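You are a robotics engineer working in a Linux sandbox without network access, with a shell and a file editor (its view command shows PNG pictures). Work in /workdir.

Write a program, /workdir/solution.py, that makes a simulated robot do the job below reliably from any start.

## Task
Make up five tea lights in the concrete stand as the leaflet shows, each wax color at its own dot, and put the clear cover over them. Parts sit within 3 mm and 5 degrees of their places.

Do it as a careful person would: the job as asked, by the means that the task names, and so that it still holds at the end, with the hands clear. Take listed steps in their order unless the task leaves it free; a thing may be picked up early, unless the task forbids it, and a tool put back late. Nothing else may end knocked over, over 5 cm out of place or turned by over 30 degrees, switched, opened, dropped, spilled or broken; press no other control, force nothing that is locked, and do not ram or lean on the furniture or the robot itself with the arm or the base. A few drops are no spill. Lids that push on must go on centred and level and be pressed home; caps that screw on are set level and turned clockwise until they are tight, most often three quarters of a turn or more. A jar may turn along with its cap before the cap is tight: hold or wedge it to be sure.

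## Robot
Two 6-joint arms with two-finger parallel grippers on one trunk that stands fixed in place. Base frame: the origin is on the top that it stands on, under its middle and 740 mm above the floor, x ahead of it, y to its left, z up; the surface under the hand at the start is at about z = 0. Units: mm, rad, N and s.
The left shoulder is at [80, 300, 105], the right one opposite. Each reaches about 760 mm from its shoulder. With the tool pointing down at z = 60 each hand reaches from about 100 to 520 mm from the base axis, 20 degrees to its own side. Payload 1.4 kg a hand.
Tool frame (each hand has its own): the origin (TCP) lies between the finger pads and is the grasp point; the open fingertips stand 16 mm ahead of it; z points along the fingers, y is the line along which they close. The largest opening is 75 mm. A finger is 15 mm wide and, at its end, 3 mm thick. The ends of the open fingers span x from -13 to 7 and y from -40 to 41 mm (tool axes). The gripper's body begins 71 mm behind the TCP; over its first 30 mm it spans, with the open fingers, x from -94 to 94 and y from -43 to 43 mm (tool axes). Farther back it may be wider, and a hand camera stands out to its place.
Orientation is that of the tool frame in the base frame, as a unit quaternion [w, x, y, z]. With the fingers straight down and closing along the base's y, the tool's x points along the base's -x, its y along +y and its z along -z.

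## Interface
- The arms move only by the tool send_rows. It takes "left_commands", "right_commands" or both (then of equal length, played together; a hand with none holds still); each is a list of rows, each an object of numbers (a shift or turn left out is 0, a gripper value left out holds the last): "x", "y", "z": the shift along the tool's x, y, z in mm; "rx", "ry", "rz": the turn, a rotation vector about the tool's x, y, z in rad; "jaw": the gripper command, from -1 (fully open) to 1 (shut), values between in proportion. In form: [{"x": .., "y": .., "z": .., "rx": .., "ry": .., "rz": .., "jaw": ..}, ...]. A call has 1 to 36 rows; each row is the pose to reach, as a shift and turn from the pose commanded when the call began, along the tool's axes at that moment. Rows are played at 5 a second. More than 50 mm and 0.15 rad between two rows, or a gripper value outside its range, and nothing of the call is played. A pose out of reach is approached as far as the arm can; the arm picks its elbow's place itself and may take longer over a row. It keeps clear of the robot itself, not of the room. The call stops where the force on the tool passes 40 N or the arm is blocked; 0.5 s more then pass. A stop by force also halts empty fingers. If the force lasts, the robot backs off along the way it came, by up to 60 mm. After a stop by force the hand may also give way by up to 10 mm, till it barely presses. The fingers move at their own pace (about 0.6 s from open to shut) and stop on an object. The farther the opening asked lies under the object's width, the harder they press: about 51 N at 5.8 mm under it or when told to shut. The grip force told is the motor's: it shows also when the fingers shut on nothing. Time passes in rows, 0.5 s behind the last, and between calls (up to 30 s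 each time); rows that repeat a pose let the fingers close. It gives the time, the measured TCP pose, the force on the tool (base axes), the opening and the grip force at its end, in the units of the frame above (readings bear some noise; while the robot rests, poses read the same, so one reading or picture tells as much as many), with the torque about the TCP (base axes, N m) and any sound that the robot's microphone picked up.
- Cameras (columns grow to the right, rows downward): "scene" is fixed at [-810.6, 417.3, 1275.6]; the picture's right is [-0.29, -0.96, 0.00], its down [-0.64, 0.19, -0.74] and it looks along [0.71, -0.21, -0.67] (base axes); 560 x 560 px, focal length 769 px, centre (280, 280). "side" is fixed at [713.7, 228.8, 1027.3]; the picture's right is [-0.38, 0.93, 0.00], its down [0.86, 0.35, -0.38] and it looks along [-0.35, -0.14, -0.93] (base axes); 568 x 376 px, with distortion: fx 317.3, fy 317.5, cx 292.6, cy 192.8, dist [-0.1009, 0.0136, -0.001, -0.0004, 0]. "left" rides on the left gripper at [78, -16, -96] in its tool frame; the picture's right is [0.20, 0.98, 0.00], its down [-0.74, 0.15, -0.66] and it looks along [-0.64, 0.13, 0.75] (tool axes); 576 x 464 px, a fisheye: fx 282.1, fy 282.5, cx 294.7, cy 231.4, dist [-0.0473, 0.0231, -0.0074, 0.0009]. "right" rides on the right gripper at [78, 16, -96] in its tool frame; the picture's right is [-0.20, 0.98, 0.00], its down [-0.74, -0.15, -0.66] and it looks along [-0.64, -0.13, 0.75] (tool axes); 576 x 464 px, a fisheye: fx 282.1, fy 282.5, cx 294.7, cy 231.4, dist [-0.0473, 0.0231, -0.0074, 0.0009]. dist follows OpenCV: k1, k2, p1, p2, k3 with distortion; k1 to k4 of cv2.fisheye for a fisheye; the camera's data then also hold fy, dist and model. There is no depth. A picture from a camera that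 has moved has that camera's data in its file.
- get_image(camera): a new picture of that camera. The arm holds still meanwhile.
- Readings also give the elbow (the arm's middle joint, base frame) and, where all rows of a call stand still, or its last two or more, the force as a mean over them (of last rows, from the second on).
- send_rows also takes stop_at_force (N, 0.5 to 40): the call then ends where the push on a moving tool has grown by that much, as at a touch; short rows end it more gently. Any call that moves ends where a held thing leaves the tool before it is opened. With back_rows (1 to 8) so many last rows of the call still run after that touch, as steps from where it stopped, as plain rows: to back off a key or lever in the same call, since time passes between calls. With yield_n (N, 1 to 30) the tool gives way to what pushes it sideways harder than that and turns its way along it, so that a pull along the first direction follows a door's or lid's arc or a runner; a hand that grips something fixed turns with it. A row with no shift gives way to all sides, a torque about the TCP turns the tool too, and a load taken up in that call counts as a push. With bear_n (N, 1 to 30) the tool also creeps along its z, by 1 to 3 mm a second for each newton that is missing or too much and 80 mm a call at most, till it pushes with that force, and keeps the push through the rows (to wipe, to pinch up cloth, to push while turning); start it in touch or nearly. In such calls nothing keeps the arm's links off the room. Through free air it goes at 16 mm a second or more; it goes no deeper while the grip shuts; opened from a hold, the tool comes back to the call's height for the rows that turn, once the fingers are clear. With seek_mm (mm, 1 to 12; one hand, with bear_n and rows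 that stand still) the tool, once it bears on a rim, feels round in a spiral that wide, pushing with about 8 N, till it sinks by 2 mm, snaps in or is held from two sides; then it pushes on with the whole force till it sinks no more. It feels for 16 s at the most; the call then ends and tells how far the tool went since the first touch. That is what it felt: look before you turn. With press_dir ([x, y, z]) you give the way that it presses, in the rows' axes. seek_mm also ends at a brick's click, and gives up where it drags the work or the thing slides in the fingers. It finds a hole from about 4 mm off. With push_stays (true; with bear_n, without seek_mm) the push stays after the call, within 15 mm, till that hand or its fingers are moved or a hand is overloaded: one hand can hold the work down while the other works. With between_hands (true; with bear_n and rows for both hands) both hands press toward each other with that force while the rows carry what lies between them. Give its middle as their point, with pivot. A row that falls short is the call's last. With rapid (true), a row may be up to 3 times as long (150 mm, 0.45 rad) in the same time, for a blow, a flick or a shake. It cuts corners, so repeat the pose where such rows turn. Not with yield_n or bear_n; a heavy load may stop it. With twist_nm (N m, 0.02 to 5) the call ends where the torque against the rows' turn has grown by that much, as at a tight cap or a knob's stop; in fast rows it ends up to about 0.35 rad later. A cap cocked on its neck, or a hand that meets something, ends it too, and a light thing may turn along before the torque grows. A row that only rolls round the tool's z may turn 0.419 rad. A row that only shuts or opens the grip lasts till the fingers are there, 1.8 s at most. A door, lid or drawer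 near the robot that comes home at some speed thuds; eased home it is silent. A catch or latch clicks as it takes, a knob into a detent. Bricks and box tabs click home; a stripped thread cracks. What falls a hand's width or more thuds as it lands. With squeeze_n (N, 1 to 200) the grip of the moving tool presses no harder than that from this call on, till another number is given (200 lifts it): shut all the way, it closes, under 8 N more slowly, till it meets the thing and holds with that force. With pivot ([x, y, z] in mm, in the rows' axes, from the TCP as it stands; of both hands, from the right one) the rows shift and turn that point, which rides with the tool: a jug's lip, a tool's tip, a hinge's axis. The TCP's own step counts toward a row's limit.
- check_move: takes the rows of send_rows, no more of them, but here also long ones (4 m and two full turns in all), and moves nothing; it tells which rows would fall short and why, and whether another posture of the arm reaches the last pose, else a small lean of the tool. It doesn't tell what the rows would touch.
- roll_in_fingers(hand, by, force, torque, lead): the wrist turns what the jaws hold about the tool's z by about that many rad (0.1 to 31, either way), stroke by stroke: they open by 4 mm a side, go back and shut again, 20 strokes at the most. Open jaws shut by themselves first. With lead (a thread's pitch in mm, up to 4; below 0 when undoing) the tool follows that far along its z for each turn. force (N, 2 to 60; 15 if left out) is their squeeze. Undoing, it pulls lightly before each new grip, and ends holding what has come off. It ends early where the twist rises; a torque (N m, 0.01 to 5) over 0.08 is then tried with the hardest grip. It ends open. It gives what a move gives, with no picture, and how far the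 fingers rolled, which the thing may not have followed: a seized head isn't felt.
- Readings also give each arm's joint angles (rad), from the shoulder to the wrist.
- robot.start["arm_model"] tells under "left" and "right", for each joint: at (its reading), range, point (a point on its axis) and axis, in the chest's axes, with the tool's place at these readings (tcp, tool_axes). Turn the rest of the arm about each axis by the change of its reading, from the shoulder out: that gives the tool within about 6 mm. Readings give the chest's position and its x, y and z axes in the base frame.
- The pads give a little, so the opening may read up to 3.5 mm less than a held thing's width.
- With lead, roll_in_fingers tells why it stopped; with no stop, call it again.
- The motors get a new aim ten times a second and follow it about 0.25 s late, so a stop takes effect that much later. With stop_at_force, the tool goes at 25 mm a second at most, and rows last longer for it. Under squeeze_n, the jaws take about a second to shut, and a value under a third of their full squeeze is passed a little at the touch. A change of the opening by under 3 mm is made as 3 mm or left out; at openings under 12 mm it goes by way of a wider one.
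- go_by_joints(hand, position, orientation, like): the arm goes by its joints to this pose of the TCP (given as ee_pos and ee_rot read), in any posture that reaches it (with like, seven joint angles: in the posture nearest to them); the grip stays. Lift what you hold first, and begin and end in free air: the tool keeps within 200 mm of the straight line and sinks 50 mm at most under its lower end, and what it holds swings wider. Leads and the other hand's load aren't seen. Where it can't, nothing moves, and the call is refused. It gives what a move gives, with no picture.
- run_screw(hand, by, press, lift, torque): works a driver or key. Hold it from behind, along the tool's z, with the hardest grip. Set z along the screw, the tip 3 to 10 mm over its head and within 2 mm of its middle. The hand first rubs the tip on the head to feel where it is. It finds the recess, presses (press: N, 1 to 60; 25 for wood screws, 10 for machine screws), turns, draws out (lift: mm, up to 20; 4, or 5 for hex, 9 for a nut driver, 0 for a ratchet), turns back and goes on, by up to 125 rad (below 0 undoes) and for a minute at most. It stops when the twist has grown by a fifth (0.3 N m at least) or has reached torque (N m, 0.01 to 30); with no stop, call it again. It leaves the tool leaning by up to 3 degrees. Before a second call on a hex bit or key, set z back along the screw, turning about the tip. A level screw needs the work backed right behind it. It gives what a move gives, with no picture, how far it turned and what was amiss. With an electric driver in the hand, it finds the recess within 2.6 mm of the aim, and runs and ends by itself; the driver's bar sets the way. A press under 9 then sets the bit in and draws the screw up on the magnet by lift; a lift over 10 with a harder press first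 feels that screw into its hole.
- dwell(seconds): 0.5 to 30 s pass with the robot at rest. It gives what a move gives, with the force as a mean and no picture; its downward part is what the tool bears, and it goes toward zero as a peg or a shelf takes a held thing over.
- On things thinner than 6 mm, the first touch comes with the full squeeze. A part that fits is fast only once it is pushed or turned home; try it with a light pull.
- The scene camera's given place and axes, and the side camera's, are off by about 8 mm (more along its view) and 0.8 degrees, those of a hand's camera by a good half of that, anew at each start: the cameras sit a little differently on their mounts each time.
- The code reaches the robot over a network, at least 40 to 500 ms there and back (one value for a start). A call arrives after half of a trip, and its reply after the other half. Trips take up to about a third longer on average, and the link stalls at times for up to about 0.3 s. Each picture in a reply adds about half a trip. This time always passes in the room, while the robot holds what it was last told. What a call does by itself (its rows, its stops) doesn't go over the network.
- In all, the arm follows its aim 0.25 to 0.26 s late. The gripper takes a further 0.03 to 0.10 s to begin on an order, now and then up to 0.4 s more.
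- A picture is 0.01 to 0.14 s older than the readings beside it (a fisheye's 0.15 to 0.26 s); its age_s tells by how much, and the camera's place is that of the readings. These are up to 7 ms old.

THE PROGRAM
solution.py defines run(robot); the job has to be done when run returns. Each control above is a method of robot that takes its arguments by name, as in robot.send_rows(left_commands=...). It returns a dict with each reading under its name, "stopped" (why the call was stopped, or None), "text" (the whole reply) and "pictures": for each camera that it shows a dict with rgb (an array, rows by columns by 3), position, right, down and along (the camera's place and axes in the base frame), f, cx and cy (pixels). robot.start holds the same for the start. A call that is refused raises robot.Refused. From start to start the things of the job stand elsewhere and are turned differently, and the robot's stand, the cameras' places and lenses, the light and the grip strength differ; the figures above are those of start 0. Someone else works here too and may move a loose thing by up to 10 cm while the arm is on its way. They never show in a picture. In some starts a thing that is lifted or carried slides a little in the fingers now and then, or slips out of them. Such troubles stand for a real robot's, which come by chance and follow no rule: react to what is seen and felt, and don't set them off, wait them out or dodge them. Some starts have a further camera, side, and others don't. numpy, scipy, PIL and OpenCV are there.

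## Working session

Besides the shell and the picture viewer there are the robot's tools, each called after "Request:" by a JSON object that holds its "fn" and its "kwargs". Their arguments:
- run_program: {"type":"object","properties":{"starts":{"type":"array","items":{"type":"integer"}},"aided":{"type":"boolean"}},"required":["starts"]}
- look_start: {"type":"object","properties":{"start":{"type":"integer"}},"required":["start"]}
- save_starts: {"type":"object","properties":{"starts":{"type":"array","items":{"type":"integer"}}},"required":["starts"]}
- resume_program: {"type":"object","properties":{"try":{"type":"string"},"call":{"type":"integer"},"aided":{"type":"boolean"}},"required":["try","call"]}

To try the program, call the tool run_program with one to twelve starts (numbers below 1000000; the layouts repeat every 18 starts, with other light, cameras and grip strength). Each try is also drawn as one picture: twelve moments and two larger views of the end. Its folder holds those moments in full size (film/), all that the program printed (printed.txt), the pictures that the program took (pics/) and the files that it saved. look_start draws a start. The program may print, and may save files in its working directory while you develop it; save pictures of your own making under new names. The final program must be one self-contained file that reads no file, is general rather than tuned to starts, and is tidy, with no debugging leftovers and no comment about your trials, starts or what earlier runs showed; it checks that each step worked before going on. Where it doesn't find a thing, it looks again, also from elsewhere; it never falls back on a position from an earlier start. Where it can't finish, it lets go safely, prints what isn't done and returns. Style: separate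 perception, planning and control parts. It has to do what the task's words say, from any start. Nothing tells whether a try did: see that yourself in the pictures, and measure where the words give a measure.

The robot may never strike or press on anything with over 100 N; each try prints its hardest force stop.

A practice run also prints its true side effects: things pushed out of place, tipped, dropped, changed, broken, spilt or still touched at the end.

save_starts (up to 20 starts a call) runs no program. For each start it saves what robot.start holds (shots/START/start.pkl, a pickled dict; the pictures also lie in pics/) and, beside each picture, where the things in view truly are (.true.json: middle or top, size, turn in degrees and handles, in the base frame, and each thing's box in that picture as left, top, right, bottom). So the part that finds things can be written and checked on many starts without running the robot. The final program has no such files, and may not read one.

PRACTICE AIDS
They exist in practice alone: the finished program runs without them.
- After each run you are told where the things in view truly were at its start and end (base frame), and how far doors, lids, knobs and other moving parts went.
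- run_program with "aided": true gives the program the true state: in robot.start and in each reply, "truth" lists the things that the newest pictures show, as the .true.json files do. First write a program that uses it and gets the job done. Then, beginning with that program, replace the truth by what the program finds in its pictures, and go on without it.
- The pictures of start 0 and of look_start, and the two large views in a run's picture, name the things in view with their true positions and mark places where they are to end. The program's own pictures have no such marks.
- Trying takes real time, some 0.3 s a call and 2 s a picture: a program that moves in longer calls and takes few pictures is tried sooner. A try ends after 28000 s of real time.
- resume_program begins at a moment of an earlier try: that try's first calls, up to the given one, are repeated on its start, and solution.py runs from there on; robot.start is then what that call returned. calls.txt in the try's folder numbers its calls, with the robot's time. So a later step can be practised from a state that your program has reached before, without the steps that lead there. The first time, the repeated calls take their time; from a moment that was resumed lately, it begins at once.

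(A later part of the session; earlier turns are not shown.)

```bash
cd /workdir; cat src/s4_estimate.py src/s5_scene.py
```

```text
from s3_find import *  # dev
# ======================================================================================
# Perception, part 4: where the hands and the things truly are
# ======================================================================================

# An arm's errors, in this order: joint offsets, sag per N m of weight, play of the base joint, shift and
# tilt of the arm's footing, the camera's seat on the gripper, and joint errors that pass as the arm moves on.
OFFSET, SAG, PLAY, FOOTING, SEAT, PASSING = (slice(*ends) for ends in itertools.pairwise((0, 6, 10, 11, 16, 22, 28)))
DEGREE = np.pi / 180
USUAL_ERRORS = DEGREE * np.r_[0.0, 0.35, -0.55, 0.0, 0.0, 0.0, 0.04, 0.15, 0.63, 0.7, 0.12, 0.0, 0.0, 0.0, 0.0, -1.0, [0.0] * 12]
ERROR_SPREAD = np.r_[DEGREE * np.r_[0.6, 0.5, 0.6, 2.0, 2.0, 2.6, 0.05, 0.08, 0.16, 0.4, 0.04],
                     7.5, 3.5, 3.0, [0.25 * DEGREE] * 2, [4.5] * 3, [0.35 * DEGREE] * 3,
                     DEGREE * np.r_[0.08, 0.03, 0.03, 0.11, 0.07, 0.06]]


@dataclass(eq=False)
class Thing:
    """A part of the job. Its place is kept by the estimate; `foot` is the height it stands at."""
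    kind: str
    state: np.ndarray
    estimate: object = field(repr=False)
    foot: float = 0.0
    colour: str = None
    hits: int = 0
    misses: int = 0

    @property
    def pose(self):
        x, y, yaw = self.estimate.mean[self.state]
        return on_table(x, y, yaw).shifted(self.foot * UP)

    @property
    def place(self):
        return self.pose.p


class Estimate:
    """Extended Kalman filter over both arms' errors and the places of things, fed by hand cameras."""

    def __init__(self, readings, cameras):
        self.mean = np.tile(USUAL_ERRORS, 2)
        self.covariance = np.diag(np.tile(ERROR_SPREAD, 2) ** 2)
        self.errors = {hand: np.arange(len(USUAL_ERRORS)) + k * len(USUAL_ERRORS) for k, hand in enumerate(HANDS)}
        self.lenses = cameras
        self.mounts = {hand: readings[hand].inverse() @ cameras[hand].pose for hand in HANDS}
        self.q = {hand: inverse(hand, readings[hand]) for hand in HANDS}
        self.slack = dict.fromkeys(HANDS, 0.0)

    def follow(self, hand, reading):
        """Takes a new reading of the TCP."""
        q = inverse(hand, reading)
        self.recall(hand, q, np.clip(self.slack[hand] + (q[0] - self.q[hand][0]) / USUAL_ERRORS[PLAY][0], -1.0, 1.0))

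    def recall(self, hand, q, slack):
        """Puts the arm in a posture; what was known of the passing errors fades with the change."""
        change = q - self.q[hand]
        self.q[hand], self.slack[hand] = q, slack
        kept = np.exp(-np.abs(change) / 0.05 - norm(change) / 0.5)
        passing = self.errors[hand][PASSING]
        self.mean[passing] *= kept
        self.covariance[passing] *= kept[:, None]
        self.covariance[:, passing] *= kept
        self.covariance[passing, passing] += (1 - kept**2) * ERROR_SPREAD[PASSING] ** 2

    def _joint_errors(self, hand, q, slack, errors):
        total = errors[..., OFFSET] + errors[..., PASSING] + np.zeros_like(q)
        total[..., 1:5] += errors[..., SAG] * gravity_torques(hand, q)
        total[..., :1] -= errors[..., PLAY] * slack
        return total

    @staticmethod
    def _footing(hand, errors):
        """The pose that takes the arm from where it is said to stand to where it does."""
        shift, tilt = errors[..., FOOTING][..., :3], errors[..., FOOTING][..., 3:]
        axes = turn(0, tilt[..., 0]) @ turn(1, tilt[..., 1])
        return Pose(shift + ARM_BASE[hand] - axes @ ARM_BASE[hand], axes)

    def joints(self, hand):
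        q = self.q[hand]
        return q + self._joint_errors(hand, q, self.slack[hand], self.mean[self.errors[hand]])

    def tool(self, hand):
        return self._footing(hand, self.mean[self.errors[hand]]) @ forward(hand, self.joints(hand))

    def seat(self, hand):
        """The camera's pose in the tool frame."""
        return self.mounts[hand].nudged(self.mean[self.errors[hand][SEAT]])

    def camera(self, hand):
        return self.lenses[hand].at(self.tool(hand) @ self.seat(hand))

    def angles_for(self, hand, pose):
        """What the joints will read when the TCP is truly at the pose, or at each of a batch of poses."""
        errors = self.mean[self.errors[hand]]
        footing = self._footing(hand, errors)
        q = wanted = inverse(hand, Pose(footing.local(pose.p), footing.R.T @ pose.R))
        slack = np.clip(self.slack[hand] + (wanted[..., :1] - self.joints(hand)[0]) / 3e-4, -1.0, 1.0)
        for _ in range(2):
            q = wanted - self._joint_errors(hand, q, slack, errors)
        return q

    def reading_for(self, hand, pose):
        return forward(hand, self.angles_for(hand, pose))

    def add(self, kind, pose, spread=40.0):
        size = len(self.mean)
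        self.mean = np.r_[self.mean, pose.p[:2], pose.yaw]
        self.covariance = np.pad(self.covariance, (0, 3))
        thing = Thing(kind, np.arange(size, size + 3), self, pose.p[2])
        self.loosen(thing, spread)
        return thing

    def loosen(self, thing, spread, pose=None):
        """Allows for a thing having moved, to about `pose` if that is given."""
        if pose is not None:
            self.mean[thing.state] = *pose.p[:2], pose.yaw
        self.covariance[thing.state, thing.state] += np.array([spread, spread, spread / 150.0]) ** 2

    def _pixels(self, hand, points, states):
        """Pixels of points for a batch of states: arm errors, then a thing's x, y and yaw if they are its points."""
        errors, places = states[:, :len(USUAL_ERRORS)], states[:, len(USUAL_ERRORS):]
        if places.size:
            q = self.q[hand]
            origins, axes = link_frames(hand, q + self._joint_errors(hand, q, self.slack[hand], errors))
            world = points @ turn(2, places[:, 2]).transpose(0, 2, 1) + places[:, None] * [1, 1, 0]
            footing = self._footing(hand, errors)
            points = ((world - footing.p[:, None]) @ footing.R - origins[-1][:, None]) @ axes[-1]
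        mount, seats = self.mounts[hand], errors[:, SEAT]
        local = (points - mount.p - seats[:, None, :3]) @ (Rotation.from_rotvec(seats[:, 3:]).as_matrix() @ mount.R)
        return self.lenses[hand].pixels(local)

    def doubt(self, hand, thing):
        """By how many pixels a thing may be off the place where the camera expects it (one deviation)."""
        used = np.r_[self.errors[hand], thing.state]
        pixels = self._pixels(hand, [[0.0, 0.0, thing.foot]], self.mean[used] + 1e-5 * np.eye(len(used) + 1, len(used), -1))
        slopes = (pixels[1:, 0] - pixels[0, 0]) / 1e-5
        return np.sqrt(np.linalg.eigvalsh(slopes.T @ self.covariance[np.ix_(used, used)] @ slopes)[-1])

    def sight(self, hand, thing, found, blur=0.3, gate=4.5):
        """Takes in the edges of a thing (None: the hand's own fingers) unless they are over `gate` deviations off.

        Each group of edges may be off as a whole by `blur` pixels. Returns whether they were taken in.
        """
        used, points = self.errors[hand], found.outline.points
        if thing is not None:
            used, points = np.r_[used, thing.state], points + thing.foot * UP
        together = found.outline.group[:, None] == found.outline.group
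        noise = 0.4**2 * np.eye(len(points)) + blur**2 * together * (1.0 + found.normals @ found.normals.T)
        state = prior = self.mean[used]
        for _ in range(3):
            pixels = self._pixels(hand, points, state + 1e-5 * np.eye(len(used) + 1, len(used), -1))
            misses = ((found.pixels - pixels) * found.normals).sum(-1)
            slopes = (misses[0] - misses[1:]).T / 1e-5
            surprise = misses[0] - slopes @ (prior - state)
            shared = self.covariance[:, used] @ slopes.T
            gain = np.linalg.solve(slopes @ shared[used] + noise, np.c_[shared.T, surprise]).T
            gain, pull = gain[:-1], gain[-1]
            state = prior + gain[used] @ surprise
        if pull @ slopes @ shared[used] @ pull > gate**2:
            return False
        self.mean += gain @ surprise
        self.covariance -= gain @ shared.T
        self.covariance = (self.covariance + self.covariance.T) / 2
        return True
from s4_estimate import *  # dev
# ======================================================================================
# Perception, part 5: the map of the table
# ======================================================================================

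LAYERS = ("cup", "wick", "wax")  # what goes into each pocket, in this order
FOUND, ABSENT, UNCLEAR = "found", "absent", "unclear"
ROUND_FREEDOM = [5.0, 5.0, 2.0, 0.004, 0.004, 0.001]
LONG_FREEDOM = [5.0, 5.0, 5.0, 0.03, 0.03, 0.05]
CELLS = grid(np.arange(-100.0, 860.0, 25.0), np.arange(-700.0, 760.0, 25.0), [0.0])[:, :, 0]


@dataclass
class Shot:
    """A hand camera's view, with the posture that it was taken in."""
    hand: str
    q: np.ndarray
    slack: float
    view: View


class Scene:
    """What is known of the things on the table, and what is in the stand."""

    def __init__(self, start, estimate):
        self.estimate = estimate
        self.things = []
        self.dot_votes = [Counter() for _ in POCKETS]
        self.filled = [0] * len(POCKETS)
        self.own_view = {}
        for hand in HANDS:
            view = View(start["pictures"][hand], estimate.camera(hand))
            estimate.sight(hand, None, fit_fingers(view, estimate.tool(hand), start[hand + "_opening"]))
            view = View(start["pictures"][hand], estimate.camera(hand))
            view.hide_gripper(estimate.tool(hand), FULL_OPENING)
            self.own_view[hand] = view
        overviews = {name: self._masked(picture, name if name in HANDS else None, FULL_OPENING)
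                     for name, picture in start["pictures"].items()}
        self.leaflet = None
        self.place_leaflet(list(overviews.values()))
        self.looks, self.grey_looks = np.zeros(CELLS.shape[:2]), np.zeros(CELLS.shape[:2])
        self.table = self._table_cells(overviews["scene"])

    def _table_cells(self, view):
        """The cells in reach that an overview doesn't show to be off the table."""
        view.hide_leaflet(self.leaflet, 10.0)
        maybe = (~view.shows(CELLS) | is_grey(view, CELLS, 0.3)).astype(np.uint8)
        in_reach = np.min([norm(CELLS - ARM_BASE[hand]) for hand in HANDS], 0) < 800.0
        beside = self.leaflet.local(CELLS)
        return (cv2.dilate(maybe, np.ones((3, 3))) > 0) & in_reach & (leaflet_distance(beside) > 0.0) & (beside[..., 1] < 130.0)

    def bare_places(self):
        """Places with bare table all round."""
        bare = cv2.erode((self.grey_looks > 0.6 * self.looks).astype(np.uint8), np.ones((3, 3))) > 0
        return [place for place in CELLS[bare] if all(bearing(hand, place)[1] > 170.0 for hand in HANDS)]

    def solids(self, without=None):
        """Upright cylinders (x, y, top, radius) and boxes (pose, top), save a thing or a pocket's content."""
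        things = [thing for thing in self.things if thing is not without]
        cylinders = [(*thing.place[:2], HEIGHT[thing.kind], 2.5 if thing.kind == "wick" else RADIUS[thing.kind] + 0.5)
                     for thing in things if thing.kind in RADIUS]
        for pocket, level in enumerate(self.filled):
            if level and pocket != without and self.one("stand"):
                cylinders.append((*self.pocket(pocket)[:2], SEAT_HEIGHT["cup"] + HEIGHT["cup"], RADIUS["cup"] + 0.8))
                cylinders += [(*self.pocket(pocket)[:2], SEAT_HEIGHT["wick"] + HEIGHT["wick"], 3.0)] * (level > 1)
        boxes = [(thing.pose, HEIGHT[thing.kind]) for thing in things if thing.kind not in RADIUS]
        return np.reshape(cylinders, (-1, 4)), boxes

    def pocket(self, pocket):
        return self.one("stand").pose([POCKETS[pocket], 0.0, 0.0])

    def place_leaflet(self, views):
        robot = np.vstack([robot_spheres(hand, self.estimate.joints(hand))[0] for hand in HANDS])
        self.leaflet = find_leaflet(views, robot, self.leaflet)

    def _masked(self, picture, carrier, opening):
        view = View(picture, self.estimate.camera(carrier) if carrier else Camera(picture))
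        view.hide_spheres(*mast_spheres())
        for hand in HANDS:
            centres, radii = robot_spheres(hand, self.estimate.joints(hand))
            if hand == carrier:
                view.hide_gripper(self.estimate.tool(hand), opening)
                view.hide_spheres(centres[-3:], radii[-3:])
            else:
                view.hide_spheres(centres, radii + 8.0)
        return view

    def shot(self, hand, picture, opening):
        view = self._masked(picture, hand, opening)
        view.hide_leaflet(self.leaflet, 8.0)
        return Shot(hand, self.estimate.q[hand], self.estimate.slack[hand], view)

    def of_kind(self, kind):
        return [thing for thing in self.things if thing.kind == kind]

    def one(self, kind):
        return next(iter(self.of_kind(kind)), None)

    def dot(self, pocket):
        return next((name for name, _ in self.dot_votes[pocket].most_common(1)), None)

    def lacking(self, kind):
        """How many more loose things of a kind there should be."""
        wanted = sum(level <= LAYERS.index(kind) for level in self.filled) if kind in LAYERS else 1
        return wanted - len(self.of_kind(kind))

    def outline(self, kind, pose, eye, other_than=None):
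        """The edges of a thing at a pose that other things leave in sight, and their share of them all."""
        local_eye = pose.local(eye)
        if kind == "stand":
            whole = stand_outline(local_eye, [LEDGE + HEIGHT["cup"] if level else 0.0 for level in self.filled])
        else:
            whole = cover_outline(local_eye) if kind == "cover" else part_outline(kind, local_eye)
        hiding = [(thing.place + HEIGHT[thing.kind] * UP, RADIUS[thing.kind]) for thing in self.things
                  if thing.kind in ("cup", "wax") and thing is not other_than]
        if kind != "stand" and self.one("stand"):
            hiding += [(self.one("stand").pose([along, 0.0, 32.0 if any(self.filled) else 18.0]), 27.0)
                       for along in np.linspace(-100.0, 100.0, 9)]
        part = unhidden(whole, local_eye, [(*pose.local(top), radius) for top, radius in hiding])
        return part, len(part) / max(len(whole), 1)

    def match(self, view, kind, pose, reach, thing=None):
        """Fits a thing within `reach` of a pose. Returns the verdict and the fit."""
        eye = view.camera.pose.p
        distance = norm(eye - pose.p)
        if distance > (380.0 if kind == "wick" else 480.0) or eye[2] < (0.4 if kind in RADIUS else 0.3) * distance:
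            return UNCLEAR, None
        outline, share = self.outline(kind, pose, eye, thing)
        if len(outline) < 8 or share * view.shows(pose(outline.points)).mean() < (0.55 if kind in RADIUS else 0.3):
            return UNCLEAR, None
        if kind in RADIUS:
            found = fit(view, outline, search(view, outline, pose, reach), ROUND_FREEDOM)
        else:
            pose = search(view, outline, pose, reach, reach / 250.0)
            found = fit(view, self.outline(kind, pose, eye, thing)[0], pose, LONG_FREEDOM, (4.0, 3.0, 2.0, 1.5))
        found.seen *= share
        if found.seen > (0.55 if kind in RADIUS else 0.3) and self._bears_out(view, kind, found):
            return FOUND, found
        plain = found.seen > (0.85 if kind in RADIUS else 0.5) and distance < 300.0 and eye[2] > 0.55 * distance
        return ABSENT if plain and found.support < 0.55 else UNCLEAR, found

    @staticmethod
    def _bears_out(view, kind, found):
        if kind in ("cup", "wax"):
            colour = colour_name(view, found.pose(circle(HEIGHT[kind] * UP, 10.0, BRIGHT, 16).points))
            return found.support > 0.7 and (colour is not None) == (kind == "wax")
        if kind == "wick":
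            stem = stem_contrast(view, found.pose)
            return found.support > 0.75 and (stem is None or stem > 0.06)
        return found.support > 0.7 and len(found.outline) > 25

    def track(self, shot, thing):
        """Looks for a thing at its place, and takes in what is seen."""
        view, estimate = shot.view, self.estimate
        view.camera = estimate.camera(shot.hand)
        scale = norm(view.camera.pose.p - thing.place) / view.camera.focal[0]
        reach = np.clip(3.5 * scale * estimate.doubt(shot.hand, thing) + 2.0, 4.0, 20.0)
        verdict, found = self.match(view, thing.kind, thing.pose, reach, thing)
        if verdict == FOUND and not self._take_in(shot, thing, found):
            estimate.loosen(thing, 3.0)
            verdict = FOUND if self._take_in(shot, thing, found) else UNCLEAR
        thing.misses += verdict == ABSENT
        return verdict

    def _take_in(self, shot, thing, found):
        view = shot.view
        if not self.estimate.sight(shot.hand, thing, found, 0.5 if thing.kind in ("cup", "cover") else 0.25):
            return False
        view.camera = self.estimate.camera(shot.hand)
        thing.hits += 1
        if thing.kind == "stand":
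            for along, level, votes in zip(POCKETS, self.filled, self.dot_votes):
                name = None if level else colour_name(view, thing.pose(circle([along, 0.0, LEDGE], 5.0, BRIGHT, 12).points))
                votes.update([name] if name else [])
        return True

    def _add(self, shot, kind, found, colour=None):
        thing = self.estimate.add(kind, on_table(*found.pose.p[:2], found.pose.yaw))
        thing.colour = colour
        if self._take_in(shot, thing, found):
            self.things.append(thing)

    def room(self, place, without=None):
        """Distance of a place from the nearest known thing."""
        distances = [leaflet_distance(self.leaflet.local(place)) + 10.0, norm(place[:2]) - 45.0]
        for thing in self.things:
            local = thing.pose.local(place)[:2]
            if thing is not without:
                distances.append(norm(local) - RADIUS[thing.kind] if thing.kind in RADIUS else box_distance(np.abs(local) - OUTLINE))
        return min(distances)

    def discover(self, shot, kind):
        """Adds the things of a kind that a shot shows and the map lacks."""
        view = shot.view
        view.camera = self.estimate.camera(shot.hand)
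        if kind == "stand":
            pose, score = stand_place(view)
            verdict, found = self.match(view, kind, pose, 14.0) if score > 0.7 else (UNCLEAR, None)
            ends = found.outline.points[:, 0] if verdict == FOUND else np.zeros(1)
            if (np.abs(ends) > BLOCK[0] - 1.0).sum() > 9 and found.support > 0.85:
                self._add(shot, kind, found)
            return
        for place in wax_places(view) if kind == "wax" else ring_places(view, kind):
            if self.room(place, self.one("cover")) > RADIUS[kind] / 2:
                verdict, found = self.match(view, kind, Pose(place), 6.0 if kind == "wax" else 2.0)
                if verdict == FOUND:
                    top = found.pose(circle(HEIGHT[kind] * UP, 10.0, BRIGHT, 16).points)
                    colour = colour_name(view, top) if kind == "wax" else None
                    if colour is None or colour not in [thing.colour for thing in self.things]:
                        self._add(shot, kind, found, colour)

    def replay(self, shots):
        """Goes through shots with each arm's posture recalled, and then returns to the present ones."""
        estimate = self.estimate
        present = {hand: (estimate.q[hand], estimate.slack[hand]) for hand in HANDS}
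        for shot in shots:
            estimate.recall(shot.hand, shot.q, shot.slack)
            yield shot
        for hand in HANDS:
            estimate.recall(hand, *present[hand])

    def update(self, shot):
        """Tracks all things in a shot, the easiest first. Returns the verdict on each."""
        order = ("stand", "wax", "wick", "cup", "cover")
        return {thing: self.track(shot, thing) for thing in sorted(self.things, key=lambda thing: order.index(thing.kind))}

    def survey(self, shots):
        """Fills the map from shots. Stand and wax, which can't be mistaken, first settle the arms' errors."""
        for kinds in (("stand",), ("wax",), ("cup", "wick")):
            kinds = [kind for kind in kinds if self.lacking(kind) > 0]
            for shot in self.replay(shots if kinds else []):
                self.update(shot)
                for kind in kinds:
                    if kind != "stand" or self.lacking(kind):
                        self.discover(shot, kind)
        if self.lacking("cover"):
            pose, score = cover_place([shot.view for shot in shots], np.array([380.0, 80.0, 0.0]), 520.0)
            if score > 0.3:
                self.things.append(self.estimate.add("cover", pose, 6.0))
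        for thing in self.things:
            thing.hits = thing.misses = 0
        for shot in self.replay(shots):
            self.update(shot)
            shown = shows_well(shot.view, shot.view.camera, CELLS)
            self.looks += shown
            self.grey_looks += shown & is_grey(shot.view, CELLS, 0.55)
        self.things = [thing for thing in self.things if thing.hits >= thing.misses]
        for kind in LAYERS:
            for thing in sorted(self.of_kind(kind), key=lambda thing: thing.hits - thing.misses)[:max(-self.lacking(kind), 0)]:
                self.things.remove(thing)
```

```bash
cd /workdir; cat src/s6_planning.py src/s6_transfers.py src/s7_control.py; cat exp/rec.py exp/e4.py ds.py
```

```text
from s5_scene import *  # dev
# ======================================================================================
# Planning, part 1: clearances, routes and viewpoints
# ======================================================================================

TRAVEL_GAP = 12.0
UNREACHABLE = -1000.0


def other(hand):
    return HANDS[1 - HANDS.index(hand)]


def sphere_gaps(centres, radii, others, other_radii):
    """The least gap between each batch entry's spheres and some other spheres."""
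    squares = (centres**2).sum(-1)[..., None] + (others**2).sum(-1) - 2.0 * centres @ others.T
    return ((np.sqrt(np.maximum(squares, 0.0)) - other_radii).min(-1) - radii).min(-1)


class Space:
    """What one arm has to keep clear of, with the opening and the load (spheres) that it has."""

    def __init__(self, scene, hand, opening, load=None, without=None, alone=False):
        self.scene, self.hand = scene, hand
        self.cylinders, self.boxes = scene.solids(without)
        self.other_arm = robot_spheres(other(hand), scene.estimate.joints(other(hand)))
        if alone:
            self.other_arm = tuple(part[-3:] for part in self.other_arm)
        self.centres, self.radii = gripper_spheres(hand, opening)
        if load is not None:
            self.centres, self.radii = np.vstack([self.centres, load[0]]), np.r_[self.radii, load[1]]

    def angles(self, poses):
        return self.scene.estimate.angles_for(self.hand, poses)

    def gaps(self, poses):
        """The least room left at each of a batch of TCP poses."""
        q = self.angles(poses)
        gaps, reached = np.full(len(q), UNREACHABLE), joint_margin(q) > 0.0
        if reached.any():
            gaps[reached] = self._gaps(poses[reached], q[reached])
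        return gaps

    def _gaps(self, poses, q):
        arm, arm_radii = arm_spheres(self.hand, q)
        gripper = self.centres @ poses.R.transpose(0, 2, 1) + poses.p[:, None]
        centres, radii = np.concatenate([arm, gripper], 1), np.r_[arm_radii, self.radii]
        beside = self.scene.leaflet.local(centres)
        wall = LEAFLET[2, 1] + 25.0 - beside[..., 1] - 0.08 * np.abs(beside[..., 0])
        gaps = [centres[..., 2], leaflet_distance(beside) - 8.0, wall]
        for x, y, top, radius in self.cylinders:
            gaps.append(box_distance(np.stack([norm(centres[..., :2] - [x, y]) - radius, centres[..., 2] - top], -1)))
        for pose, top in self.boxes:
            gaps.append(box_distance(np.abs(pose.local(centres)) - [*OUTLINE, top]))
        column = ARM_BASE[self.hand] + np.outer([30.0, 70.0, 105.0], UP)
        own = norm(gripper[:, :, None] - arm[:, None, :8]) - arm_radii[:8] - self.radii[:, None]
        return np.min([(np.min(gaps, 0) - radii).min(1), sphere_gaps(centres, radii, *mast_spheres()),
                       sphere_gaps(centres, radii, *self.other_arm) - 20.0, own.min((1, 2)),
                       sphere_gaps(gripper, self.radii, column, np.array([42.0, 42.0, 52.0]))], 0)


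def sweep(hand, start, goal, step):
    """Poses that lead from start to goal round the arm's base, each within a row of the last."""
    (turn_from, out_from), (turn_to, out_to) = bearing(hand, start.p), bearing(hand, goal.p)
    axes = turn(2, -turn_from) @ start.R
    spin = to_rotvec(turn(2, -turn_to) @ goal.R @ axes.T)
    roll = inverse(hand, goal)[5] - inverse(hand, start)[5]
    if abs(roll) > 0.8 * np.pi and (spin @ axes[:, 2]) * roll < 0:
        spin -= 2 * np.pi * unit(spin)
    swing = turn_to - turn_from
    length = norm(np.array([swing * max(out_from, out_to), out_to - out_from, goal.p[2] - start.p[2]]))
    count = int(max(length / step, (abs(swing) + norm(spin)) / 0.135)) + 1
    poses = []
    for share in np.arange(1, count + 1) / count:
        angle = turn_from + share * swing
        place = ARM_BASE[hand] + (out_from + share * (out_to - out_from)) * heading(angle)
        height = start.p[2] + share * (goal.p[2] - start.p[2])
        poses.append(Pose(at_height(place, height), turn(2, angle) @ from_rotvec(share * spin) @ axes))
    return poses


def leant(space, pose):
    """The pose, leant outward as far as the joints need."""
    if joint_margin(space.angles(pose)) > 0.0:
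        return pose
    across = heading(bearing(space.hand, pose.p)[0] - np.pi / 2)
    poses = batch([Pose(pose.p, from_rotvec(lean * across) @ pose.R) for lean in np.arange(0.0, 0.8, 0.02)])
    return poses[np.argmax(joint_margin(space.angles(poses)) > 0.005)]


def route(space, start, goal, step=30.0):
    """Poses of a clear way from start to goal, as low and direct as there is one, or None."""
    hand = space.hand

    def stop_over(pose, height, reach):
        angle, out = bearing(hand, pose.p)
        return leant(space, Pose(at_height(ARM_BASE[hand] + min(out, reach) * heading(angle), height), pose.R))

    ends = np.maximum(space.gaps(batch([start, goal])), -60.0)
    top = max(start.p[2], goal.p[2])
    best, best_spare = None, -TRAVEL_GAP / 2
    for rise, reach in [(None, None), *itertools.product((0.0, 20.0, 50.0, 100.0, 170.0), (np.inf, 500.0, 380.0, 260.0))]:
        stops = [] if rise is None else [stop_over(pose, top + rise, reach) for pose in (start, goal)]
        poses = [leant(space, pose) for origin, stop in itertools.pairwise([start, *stops, goal])
                 if norm(origin.step_to(stop)) > 1e-3 for pose in sweep(hand, origin, stop, step)] or [goal]
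        way = batch(poses)
        needed = np.minimum(ends[0] + 0.15 * norm(way.p - start.p), ends[1] + 0.15 * norm(way.p - goal.p))
        spare = (space.gaps(way) - np.minimum(needed - 1.0, TRAVEL_GAP)).min()
        if spare >= 0.0:
            return poses
        if spare > best_spare:
            best, best_spare = poses, spare
    return best


def stance(hand, angle, out, height, pitch=0.0, roll=0.0):
    """A TCP pose by its bearing from the arm's base, its lean outward and its roll."""
    return Pose(ARM_BASE[hand] + out * heading(angle) + height * UP, tool_axes(angle, pitch) @ turn(2, roll))


def rest_pose(space):
    """A folded posture that leaves the middle of the table to the other arm."""
    outward = 1.0 if space.hand == "left" else -1.0
    poses = batch([stance(space.hand, outward * angle, 200.0, 170.0, 0.12) for angle in np.arange(0.7, -1.0, -0.1)])
    return poses[np.argmax(np.minimum(space.gaps(poses), 25.0))]


def viewpoints(scene, hands, interest, count):
    """For each hand, poses that show most of the cells of interest, above all those seldom seen."""
    rings = [(170.0, 110.0, -0.25), (230.0, 115.0, -0.12), (340.0, 125.0, 0.1), (430.0, 140.0, 0.27),
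             (520.0, 140.0, 0.5), (600.0, 130.0, 0.72)]
    cells, worth = CELLS[interest > 0], interest[interest > 0]
    choices, shown = [], []
    for hand in hands:
        space, camera = Space(scene, hand, FULL_OPENING, alone=True), scene.estimate.camera(hand)
        poses = batch([leant(space, stance(hand, angle, *ring, roll))
                       for ring in rings for angle in np.arange(-2.1, 2.11, 0.21) for roll in (-1.2, -0.5, 0.0, 0.5, 1.2)])
        for index in np.flatnonzero(space.gaps(poses) > 25.0):
            eye = poses[index] @ scene.estimate.seat(hand)
            halfway = scene.leaflet.local((cells + eye.p) / 2)
            choices.append((hand, poses[index]))
            shown.append(shows_well(scene.own_view[hand], camera.at(eye), cells) & (leaflet_distance(halfway) > 0.0))
    chosen = {hand: [] for hand in hands}
    shown = np.array(shown, float)
    for _ in range(count if choices else 0):
        best = np.argmax(shown @ worth)
        if shown[best] @ worth > 0.0:
            chosen[choices[best][0]].append(choices[best][1])
            worth = worth * (1.0 - 0.65 * shown[best])
            shown[best] = 0.0
    return {hand: sorted(poses, key=lambda pose: bearing(hand, pose.p)[0]) for hand, poses in chosen.items()}
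from s6_planning import *  # dev
# ======================================================================================
# Planning, part 2: how to take hold of a part and where to put it
# ======================================================================================

OPEN_FOR = {"cup": 54.0, "wick": 20.0, "wax": 50.0, "cover": FULL_OPENING}
RELEASE_TO = {"cup": 47.0, "wick": 13.0, "wax": 43.0, "cover": 72.0}
BITE = {"cup": 11.0, "wick": 7.0, "wax": 7.0, "cover": 20.0}  # how far below a part's top the fingertips go
DEEP_BITE = {"cup": 13.0, "wick": 14.0, "wax": 12.0, "cover": 20.0}  # the same, where it goes down on the table
RELEASE_HEIGHT = {"cup": 12.5, "wick": 12.8, "wax": 22.5, "cover": LEDGE}  # of a part's foot, in the stand
AIM_HEIGHT = {"cup": 22.0, "wick": 24.0, "wax": 47.0, "cover": 24.0}  # where it is lined up
CARRY_HEIGHT = {"cup": 42.0, "wick": 42.0, "wax": 54.0, "cover": 54.0}  # where it comes in over the stand
YAWS = np.radians(np.arange(0.0, 360.0, 12.0))
PITCHES = np.radians(np.arange(-15.0, 50.0, 3.0))
NO_WAY = 1000.0


@dataclass
class Transfer:
    """One hand takes a part at `hold` (the TCP's pose from the part's foot) and puts it down turned to `yaw`."""
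    hand: str
    hold: Pose
    yaw: float
    cost: float
    spot: np.ndarray = None  # a place on the table, if the part can't go straight into the stand


def holds(kind, yaws, pitches, bite, along=0.0):
    """TCP poses relative to a part's foot, for each pitch and yaw."""
    pitch, yaw = grid(pitches, yaws).reshape(-1, 2).T
    axes = tool_axes(yaw, pitch)
    tips = np.stack([-2.0 + 4.0 * np.clip(pitch / 0.5, -1.0, 1.0), 0.0 * pitch, FINGERTIP - 0.4 + 0.0 * pitch], -1)
    return Pose((HEIGHT[kind] - bite) * UP + along * heading(yaw) - (axes @ tips[..., None])[..., 0], axes)


def backed_off(poses, distance):
    """Poses drawn back, halfway between along the fingers and straight up."""
    return poses.shifted(distance * unit(UP - poses.R[..., 2]))


def load_spheres(kind, pose):
    """Spheres that cover a part with its foot at `pose` in the tool frame."""
    if kind == "cover":
        centres, radius = grid(np.linspace(-110.0, 110.0, 10), [-13.0, 13.0], [18.0, 26.0]).reshape(-1, 3), 20.0
    elif kind == "wick":
        centres, radius = np.vstack([circle(3.0 * UP, 4.0, BRIGHT, 4).points, 12.0 * UP]), 4.0
    else:
        centres, radius = circle(HEIGHT[kind] / 2 * UP, RADIUS[kind] - 10.0, BRIGHT, 6).points, 12.0
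    return pose(centres), np.full(len(centres), radius)


def pose_costs(space, stages, least_gap=1.5):
    """How awkward a move through the stages is, for each entry of the batches."""
    gaps = np.min([space.gaps(poses) for poses in stages], 0)
    q = np.array([space.angles(poses) for poses in stages])
    strain = np.maximum(0.1 - joint_margin(q), 0.0).max(0) * 8.0 + np.maximum(0.7 - q[..., 2], 0.0).max(0) * 3.0
    return np.where(gaps > least_gap, 0.3 * np.maximum(7.0 - gaps, 0.0) + strain + 0.1 * np.abs(q[0, :, 5]), NO_WAY)


def table_costs(scene, hand, kind, place, hold, thing):
    """Costs of taking a round part from a place on the table, or of putting it there."""
    space = Space(scene, hand, OPEN_FOR[kind], without=thing, alone=True)
    return pose_costs(space, [backed_off(hold.shifted(place), distance) for distance in (0.0, 15.0, 32.0)])


def pocket_costs(scene, hand, kind, pocket, hold):
    space = Space(scene, hand, RELEASE_TO[kind], without=pocket, alone=True)
    heights = (RELEASE_HEIGHT[kind], AIM_HEIGHT[kind], max(AIM_HEIGHT[kind], 36.0))
    return pose_costs(space, [hold.shifted(scene.pocket(pocket) + height * UP) for height in heights])


def join(hand, hold, take, put, pitch_cost, spot=None):
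    """The cheapest transfer, given the costs of taking and of putting by pitch and yaw."""
    take, put = take.reshape(len(PITCHES), -1), put.reshape(len(PITCHES), -1)
    costs = take.min(1) + put.min(1) + pitch_cost * np.abs(PITCHES + 0.05)
    best = costs.argmin()
    return Transfer(hand, hold[best * len(YAWS) + take[best].argmin()], YAWS[put[best].argmin()], costs[best], spot)


def cheapest(transfers):
    return min(transfers, key=lambda transfer: transfer.cost)


def plan_transfer(scene, thing, pocket, hands=HANDS):
    """The best way to bring a round part to a pocket: straight, or first to a spot on the table."""
    kind = thing.kind
    hold, deep = holds(kind, YAWS, PITCHES, BITE[kind]), holds(kind, YAWS, PITCHES, DEEP_BITE[kind])
    puts = {hand: pocket_costs(scene, hand, kind, pocket, hold) for hand in HANDS}

    def straight_from(place, hands):
        return cheapest([join(hand, hold, table_costs(scene, hand, kind, place, hold, thing), puts[hand], 8.0) for hand in hands])

    best = straight_from(thing.place, hands)
    if best.cost < 5.0:
        return best
    takes = {hand: table_costs(scene, hand, kind, thing.place, deep, thing) for hand in hands}
    takers = [hand for hand in hands if takes[hand].min() < NO_WAY]
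    putter = min(HANDS, key=lambda hand: join(hand, hold, 0.0 * puts[hand], puts[hand], 8.0).cost)
    for hand in takers:
        for spot in free_spots(scene, thing, {hand, putter})[:4]:
            first = join(hand, deep, takes[hand], table_costs(scene, hand, kind, spot, deep, thing), 1.0, spot)
            first.cost += 2.5 + straight_from(spot, [putter]).cost
            best = cheapest([best, first])
    return best if best.cost < NO_WAY else None


def free_spots(scene, thing, hands):
    """Free places on the table in easy reach of the hands, the best first."""
    spots = np.reshape([place for place in scene.bare_places() if norm(place - thing.place) > 40.0], (-1, 3))
    room = np.array([scene.room(spot, thing) for spot in spots])
    stretch = np.max([np.abs(norm(spots - ARM_BASE[hand]) - 330.0) for hand in hands], 0)
    costs = np.maximum(75.0 - room, 0.0) * 4.0 + np.maximum(stretch - 70.0, 0.0) * 2.0 + 0.2 * norm(spots - thing.place)
    return [spots[index] for index in np.argsort(costs) if room[index] > RADIUS[thing.kind] + 15.0]
from s6_transfers import *  # dev
# ======================================================================================
# Control: one arm's moves and grip
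# ======================================================================================


class Setback(Exception):
    """A step didn't work."""


def read_pose(reply, hand):
    w, x, y, z = reply[hand + "_ee_rot"]
    return Pose(reply[hand + "_ee_pos"], Rotation.from_quat([x, y, z, w]).as_matrix())


class Arm:
    """Moves one hand to true poses, through the estimate of its errors."""

    def __init__(self, robot, hand, estimate):
        self.robot, self.hand, self.estimate = robot, hand, estimate
        self.reply = robot.start
        self.aim = self.reading

    @property
    def reading(self):
        return read_pose(self.reply, self.hand)

    @property
    def tool(self):
        return self.estimate.tool(self.hand)

    @property
    def opening(self):
        return max(self.reply[self.hand + "_opening"], 0.0)

    @property
    def force(self):
        return np.array(self.reply[self.hand + "_wrist_force"])

    def play(self, aims, opening=None, **options):
        """Sends poses, in the readings' terms, as rows. Returns why the call was stopped, if it was."""
        for first in range(0, len(aims), 36):
            rows = []
            for aim in aims[first:first + 36]:
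                step = self.aim.inverse() @ aim
                rows.append(dict(zip(("x", "y", "z", "rx", "ry", "rz"), np.r_[step.p, to_rotvec(step.R)].tolist())))
                if opening is not None:
                    rows[-1]["jaw"] = float(1.0 - 2.0 * opening / FULL_OPENING)
            self.reply = self.robot.send_rows(**{self.hand + "_commands": rows}, **options)
            self.estimate.follow(self.hand, self.reading)
            self.aim = self.reading if self.reply["stopped"] else aim
            if self.reply["stopped"]:
                return self.reply["stopped"]
        return None

    def travel(self, poses, opening=None):
        """Follows a route through free air."""
        lag = self.reading.step_to(self.aim)
        if norm(lag[:3]) > 3.0 or norm(lag[3:]) > 0.02:
            self.aim = self.reading
        aims = [self.aim]
        for pose in poses:
            aims += self._between(aims[-1], aims[-1].step_to(self.estimate.reading_for(self.hand, pose)), 48.0)
        stopped = self.play(aims[1:] + aims[-1:], opening)
        if stopped:
            raise Setback(f"the {self.hand} arm was stopped on its way ({stopped})")

    def glide(self, pose, step=8.0, gain=1.0, **options):
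        """Moves straight toward a pose near by. Returns why it was stopped, if it was."""
        change = gain * self.reading.step_to(self.estimate.reading_for(self.hand, pose))
        aims = self._between(self.aim, change, step)
        return self.play(aims + aims[-1:], **options)

    def settle(self, pose, within=0.4):
        """Corrects the hand's pose till the readings put it within so many mm of the one asked."""
        goal = self.estimate.reading_for(self.hand, pose)
        for _ in range(6):
            miss = self.reading.step_to(goal)
            if norm(miss[:3]) < within and norm(miss[3:]) < 0.02 * within + 0.003:
                break
            aims = self._between(self.aim, miss * [0.85, 0.85, 0.85, 0.6, 0.6, 0.6], 8.0)
            if self.play(aims + aims[-1:]):
                break

    def grip(self, opening, squeeze=200.0, rows=2):
        self.play([self.aim] * rows, opening, squeeze_n=squeeze)
        return self.opening

    @staticmethod
    def _between(start, change, step):
        count = int(max(norm(change[:3]) / step, norm(change[3:]) / 0.145)) + 1
        return [start.nudged(change * (k + 1) / count) for k in range(count)]
import pickle, time
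class Recorder:
    """dev only: records replies (without pixels) next to the pictures that the runner saves"""
    def __init__(s, robot): s._r = robot; s.start = robot.start; s.Refused = robot.Refused; s.log = []; s.tag = ''
    def __getattr__(s, name):
        f = getattr(s._r, name)
        def call(**k):
            t = time.time(); r = f(**k)
            slim = {n: v for n, v in r.items() if n not in ('pictures', 'text')}
            slim['pictures'] = {c: {n: v for n, v in p.items() if n != 'rgb'} for c, p in r.get('pictures', {}).items()}
            s.log.append(dict(name=name, args=k, reply=slim, tag=s.tag, t=t, dt=time.time() - t, text=r.get('text', '') if r.get('stopped') or name == 'check_move' else '')); return r
        return call
    def save(s): pickle.dump((s.start, s.log), open('rec.pkl', 'wb'))
def run(robot):
    robot = Recorder(robot); start = robot.start
    try:
        readings = {h: read_pose(start, h) for h in HANDS}
        est = Estimate(readings, {h: Camera(start['pictures'][h]) for h in HANDS})
        arms = {h: Arm(robot, h, est) for h in HANDS}
        views = []
        for n, p in start['pictures'].items():
            v = View(p, est.camera(n) if n in HANDS else Camera(p))
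            for h in HANDS:
                if h == n: v.hide_gripper(est.tool(h), 75, 12)
                else: c, r = robot_spheres(h, est.joints(h)); v.hide_spheres(c, r + 8)
            views.append(v)
        leaflet, sc = find_leaflet(views, np.vstack([robot_spheres(h, est.joints(h))[0] for h in HANDS]))
        def space(h):
            o = HANDS[1 - HANDS.index(h)]; return Space(h, leaflet, [], robot_spheres(o, est.joints(o)), 75)
        def go(h, T):
            w = route(space(h), arms[h].tool, T)
            if w: arms[h].travel(w)
            return w is not None
        out = [go('right', rest_pose(space('right')))]
        for h in HANDS:
            for T in survey_poses(h):
                if space(h).gaps([T])[0] > 25 and go(h, T): robot.get_image(camera=h); out.append(1)
                else: out.append(0)
            out.append(go(h, rest_pose(space(h))))
        print(out)
    finally: robot.save()
"""dev: dataset loader for recorded runs"""
import sys, pickle, glob, json, os
sys.path.insert(0, '/workdir/src')
import numpy as np, cv2
np.set_printoptions(precision=2, suppress=True, linewidth=190)
from scipy.spatial.transform import Rotation
from s1_geometry import *
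def rpose(r, h):
    q = r[h + '_ee_rot']; return Pose(r[h + '_ee_pos'], Rotation.from_quat([*q[1:], q[0]]).as_matrix())
def load(run):
    """yields (start, events); an event is a log entry, with rgb filled in for pictures"""
    start, log = pickle.load(open(f'{run}/rec.pkl', 'rb'))
    files = sorted((f for f in glob.glob(f'{run}/pics/*.png') if int(os.path.basename(f).split('_')[0]) > 0), key=lambda f: int(os.path.basename(f).split('_')[0]))
    shots = [(c, p) for e in log for c, p in e['reply'].get('pictures', {}).items()]
    files = files[len(files) - len(shots):] if len(files) > len(shots) else files
    for i, e in enumerate(log): e['no'] = i + 1
    for (c, p), f in zip(shots, files):
        assert f.endswith(c + '.png'), (c, f); p['file'] = f
    return start, log
def rgb(p):
    if 'rgb' not in p: p['rgb'] = cv2.imread(p['file'])[..., ::-1].copy()
    return p
def kind_of(name):
    if 'tea light' not in name and 'wax blank' not in name and 'cover' not in name: return None
    for k in ('stand', 'cover', 'cup', 'wick', 'wax'):
        if k in name: return k
def truths(start, log):
    out = {}
    for r in [start] + [e['reply'] for e in log]:
        for t in r.get('truth', []): out[(t['name'], tuple(t['centre']))] = t
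    return list(out.values())
SURVEYS = sorted(glob.glob('/workdir/runs/010_start*'))
```

View /workdir/start0/pics/000_scene.png

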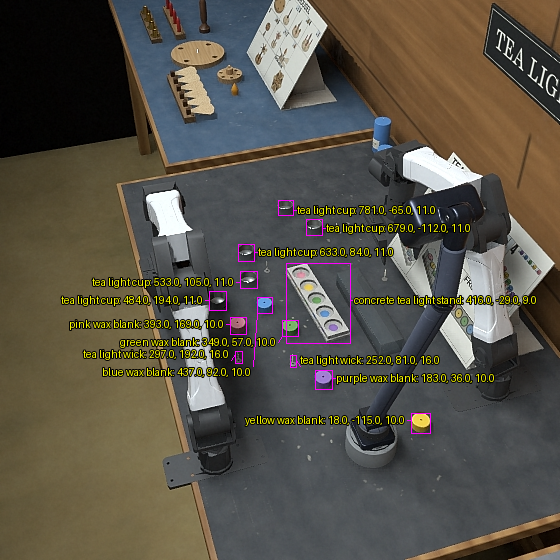

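```bash
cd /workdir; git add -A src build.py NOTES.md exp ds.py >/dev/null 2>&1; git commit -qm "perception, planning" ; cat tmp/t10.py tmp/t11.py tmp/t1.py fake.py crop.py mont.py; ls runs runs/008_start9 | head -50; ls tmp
```

```text
from t1 import *
import time,s5_scene
def replay(run,verbose=True):
    s,log=load(run); est=Estimate({h:rpose(s,h) for h in HANDS},{h:Camera(s['pictures'][h]) for h in HANDS}); sc=Scene(s,est); shots=[]
    for e in log:
        if e['name']=='send_rows':
            for h in HANDS: est.follow(h,rpose(e['reply'],h))
        for h,p in e['reply']['pictures'].items(): shots.append(sc.shot(h,rgb(p),75))
    return s,log,est,sc,shots
def compare(sc,T):
    T=[t for t in T if kind_of(t['name'])]; A=[];B=[]; out=[]; pairs=[]
    for th in sc.things:
        c=[t for t in T if kind_of(t['name'])==th.kind]; t=min(c,key=lambda t:norm(th.place[:2]-t['centre'][:2])) if c else None
        if t is None or norm(th.place[:2]-t['centre'][:2])>25: out.append(f'FALSE {th.kind} {th.place[:2].round()} {th.hits}/{th.misses}')
        else: pairs.append((th,t)); T.remove(t)
    A=np.array([th.place[:2] for th,t in pairs]); B=np.array([t['centre'][:2] for th,t in pairs]); a,b=A-A.mean(0),B-B.mean(0)
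    ang=np.arctan2((a[:,0]*b[:,1]-a[:,1]*b[:,0]).sum(),(a*b).sum()); E=a@turn(2,ang)[:2,:2].T-b
    out+=[f'MISSED {t["name"]} {t["centre"]}' for t in T]
    return ' '.join(f'{th.kind[:2]}{th.hits}/{th.misses}:{norm(e):.1f}'+(f'({np.degrees(wrap(th.pose.yaw+ang-np.radians(t["yaw"]),np.pi)):.1f})' if th.kind in('stand','cover') else '') for (th,t),e in zip(pairs,E))+f' | shift {(B-A).mean(0).round()} {np.degrees(ang):.1f} '+'; '.join(out)
if __name__=='__main__':
    for run in SURVEYS:
        s,log,est,sc,shots=replay(run); t=time.time(); sc.survey(shots)
        print(run[-8:],f'{time.time()-t:.0f}s',''.join(str(sc.dot(k))[:2] for k in range(5)),compare(sc,truths(s,log)))
from t10 import *
for run in SURVEYS:
    s,log,est,sc,shots=replay(run); t=time.time(); vp=viewpoints(sc,HANDS,sc.table*1.,24); t1=time.time()-t; sc.survey(shots)
    print(run[-8:],{h:len(v) for h,v in vp.items()},round(t1,1),len(sc.bare_places()),end=' ')
    if not sc.one('stand'): print('no stand'); continue
    t=time.time()
    for lev,kind in enumerate(LAYERS):
        for k,th in enumerate(sc.of_kind(kind)):
            pk=[sc.dot(i) for i in range(5)].index(th.colour) if kind=='wax' else k
            p=plan_transfer(sc,th,pk); print(f'{kind[:2]}:'+(f'{p.hand[0]}{np.degrees(np.arccos(-p.hold.R[2,2])):.0f}/{p.cost:.1f}{"R" if p.spot is not None else ""}' if p else 'NONE'),end=' ')
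            sc.things.remove(th); sc.filled[pk]=lev+1
    print(round(time.time()-t))
import sys; sys.path.insert(0,'/workdir')
from ds import *
from s6_transfers import *
def draw(view,outline,pose,f=None,sc=2):
    im=cv2.resize(np.clip(view.rgb,0,255).astype(np.uint8)[...,::-1],None,fx=sc,fy=sc,interpolation=cv2.INTER_CUBIC)
    px,n,_=projected(view,outline,pose)
    for p,m in zip(px,n):
        a=((p+.5)*sc-.5); cv2.line(im,tuple(a.astype(int)),tuple((a+m*5).astype(int)),(0,0,255),1)
    if f is not None:
        for p in f.pixels: cv2.circle(im,tuple(((p+.5)*sc-.5).round().astype(int)),1,(0,255,0),-1)
    return im
if __name__=='__main__':
    s,log=load(SURVEYS[0]); ims=[]
    for h in HANDS:
        p=s['pictures'][h]; v=View(p,Camera(p)); T=rpose(s,h); o=finger_outline(75)
        best=None
        for dz in (-8,-4,0,4,8):
            f=fit(v,o,search(v,o,T.shifted(UP*dz),9),[5,5,5,.007,.007,.007])
            print(h,dz,f.support,T.local(f.pose.p))
            if best is None or f.support>best.support: best=f
        ims.append(draw(v,o,best.pose,best,1.6))
    cv2.imwrite('/workdir/tmp/m.png',np.hstack(ims))
"""kinematic stand-in for the robot: checks row limits, no physics"""
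import pickle, numpy as np
from scipy.spatial.transform import Rotation as Ro
class Fake:
    class Refused(Exception): pass
    def __init__(s, n):
        s.start = pickle.load(open(f'/workdir/shots/{n}/start.pkl', 'rb')); s.r = dict(s.start, stopped=None); s.rows = 0; s.calls = 0
    def send_rows(s, **k):
        h = 'left' if 'left_commands' in k else 'right'; q = s.r[h + '_ee_rot']; R = Ro.from_quat([*q[1:], q[0]]); p = np.array(s.r[h + '_ee_pos']); last = (np.zeros(3), Ro.identity())
        for row in k[h + '_commands']:
            d = np.array([row[a] for a in 'xyz']); w = Ro.from_rotvec([row['r' + a] for a in 'xyz'])
            assert np.linalg.norm(d - last[0]) <= 50 and (w * last[1].inv()).magnitude() <= .15; last = d, w; s.rows += 1
        q = (R * w).as_quat(); s.calls += 1; s.r = dict(s.r); s.r[h + '_ee_pos'] = list(p + R.apply(d)); s.r[h + '_ee_rot'] = [q[3], *q[:3]]; return s.r
    def get_image(s, camera): return s.r
import pickle,sys,cv2,numpy as np
log,pics=pickle.load(open(sys.argv[1],'rb'))
if len(sys.argv)==2: print([(i,p['tag']) for i,p in enumerate(pics)]); sys.exit()
x0,y0,x1,y1=map(int,sys.argv[2].split(',')); sc=float(sys.argv[3]); cols=int(sys.argv[4]); ims=[]
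for i in map(int,sys.argv[5:]):
    im=cv2.resize(pics[i]['pic']['rgb'][y0:y1,x0:x1,::-1],None,fx=sc,fy=sc,interpolation=cv2.INTER_CUBIC); cv2.putText(im,f"{i} {pics[i]['tag']}",(3,14),0,.5,(0,255,255),1); ims.append(im)
while len(ims)%cols: ims.append(ims[0]*0)
cv2.imwrite('tmp/c.png',np.vstack([np.hstack(ims[i:i+cols]) for i in range(0,len(ims),cols)]))
import sys, cv2, numpy as np
def mont(files, out, cols=3, scale=1.0):
    ims=[cv2.imread(f) for f in files]
    ims=[cv2.resize(i,None,fx=scale,fy=scale,interpolation=cv2.INTER_CUBIC) for i in ims if i is not None]
    h=max(i.shape[0] for i in ims); w=max(i.shape[1] for i in ims)
    rows=(len(ims)+cols-1)//cols
    M=np.zeros((rows*h,cols*w,3),np.uint8)
    for k,i in enumerate(ims):
        r,c=divmod(k,cols); M[r*h:r*h+i.shape[0],c*w:c*w+i.shape[1]]=i
    cv2.imwrite(out,M)
if __name__=='__main__':
    mont(sys.argv[4:],sys.argv[1],int(sys.argv[2]),float(sys.argv[3]))
runs:
002_start2
003_start2
004_start2
004_start9
005_start2
006_start2
007_start2
007_start9
008_start9
010_start0
010_start11
010_start16
010_start17
010_start22
010_start3
010_start31
010_start5

runs/008_start9:
calls.txt
film
film.png
log.pkl
pics
printed.txt
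solution.py
a.png
b.png
c.png
c1.png
c1.py
cal.pkl
cal.py
cup.png
k1.py
l1.py
l2.py
l3.py
l4.py
l5.py
lin.pkl
m.png
o1
o2
obs.pkl
obs2.pkl
plot.py
plot_lay.py
rec.pkl
t1.py
t10.py
t11.py
t2.py
t3.py
t4.py
t5.py
t6.py
t7.py
t8.py
t9.py
wick.pngbash: git: command not found
```

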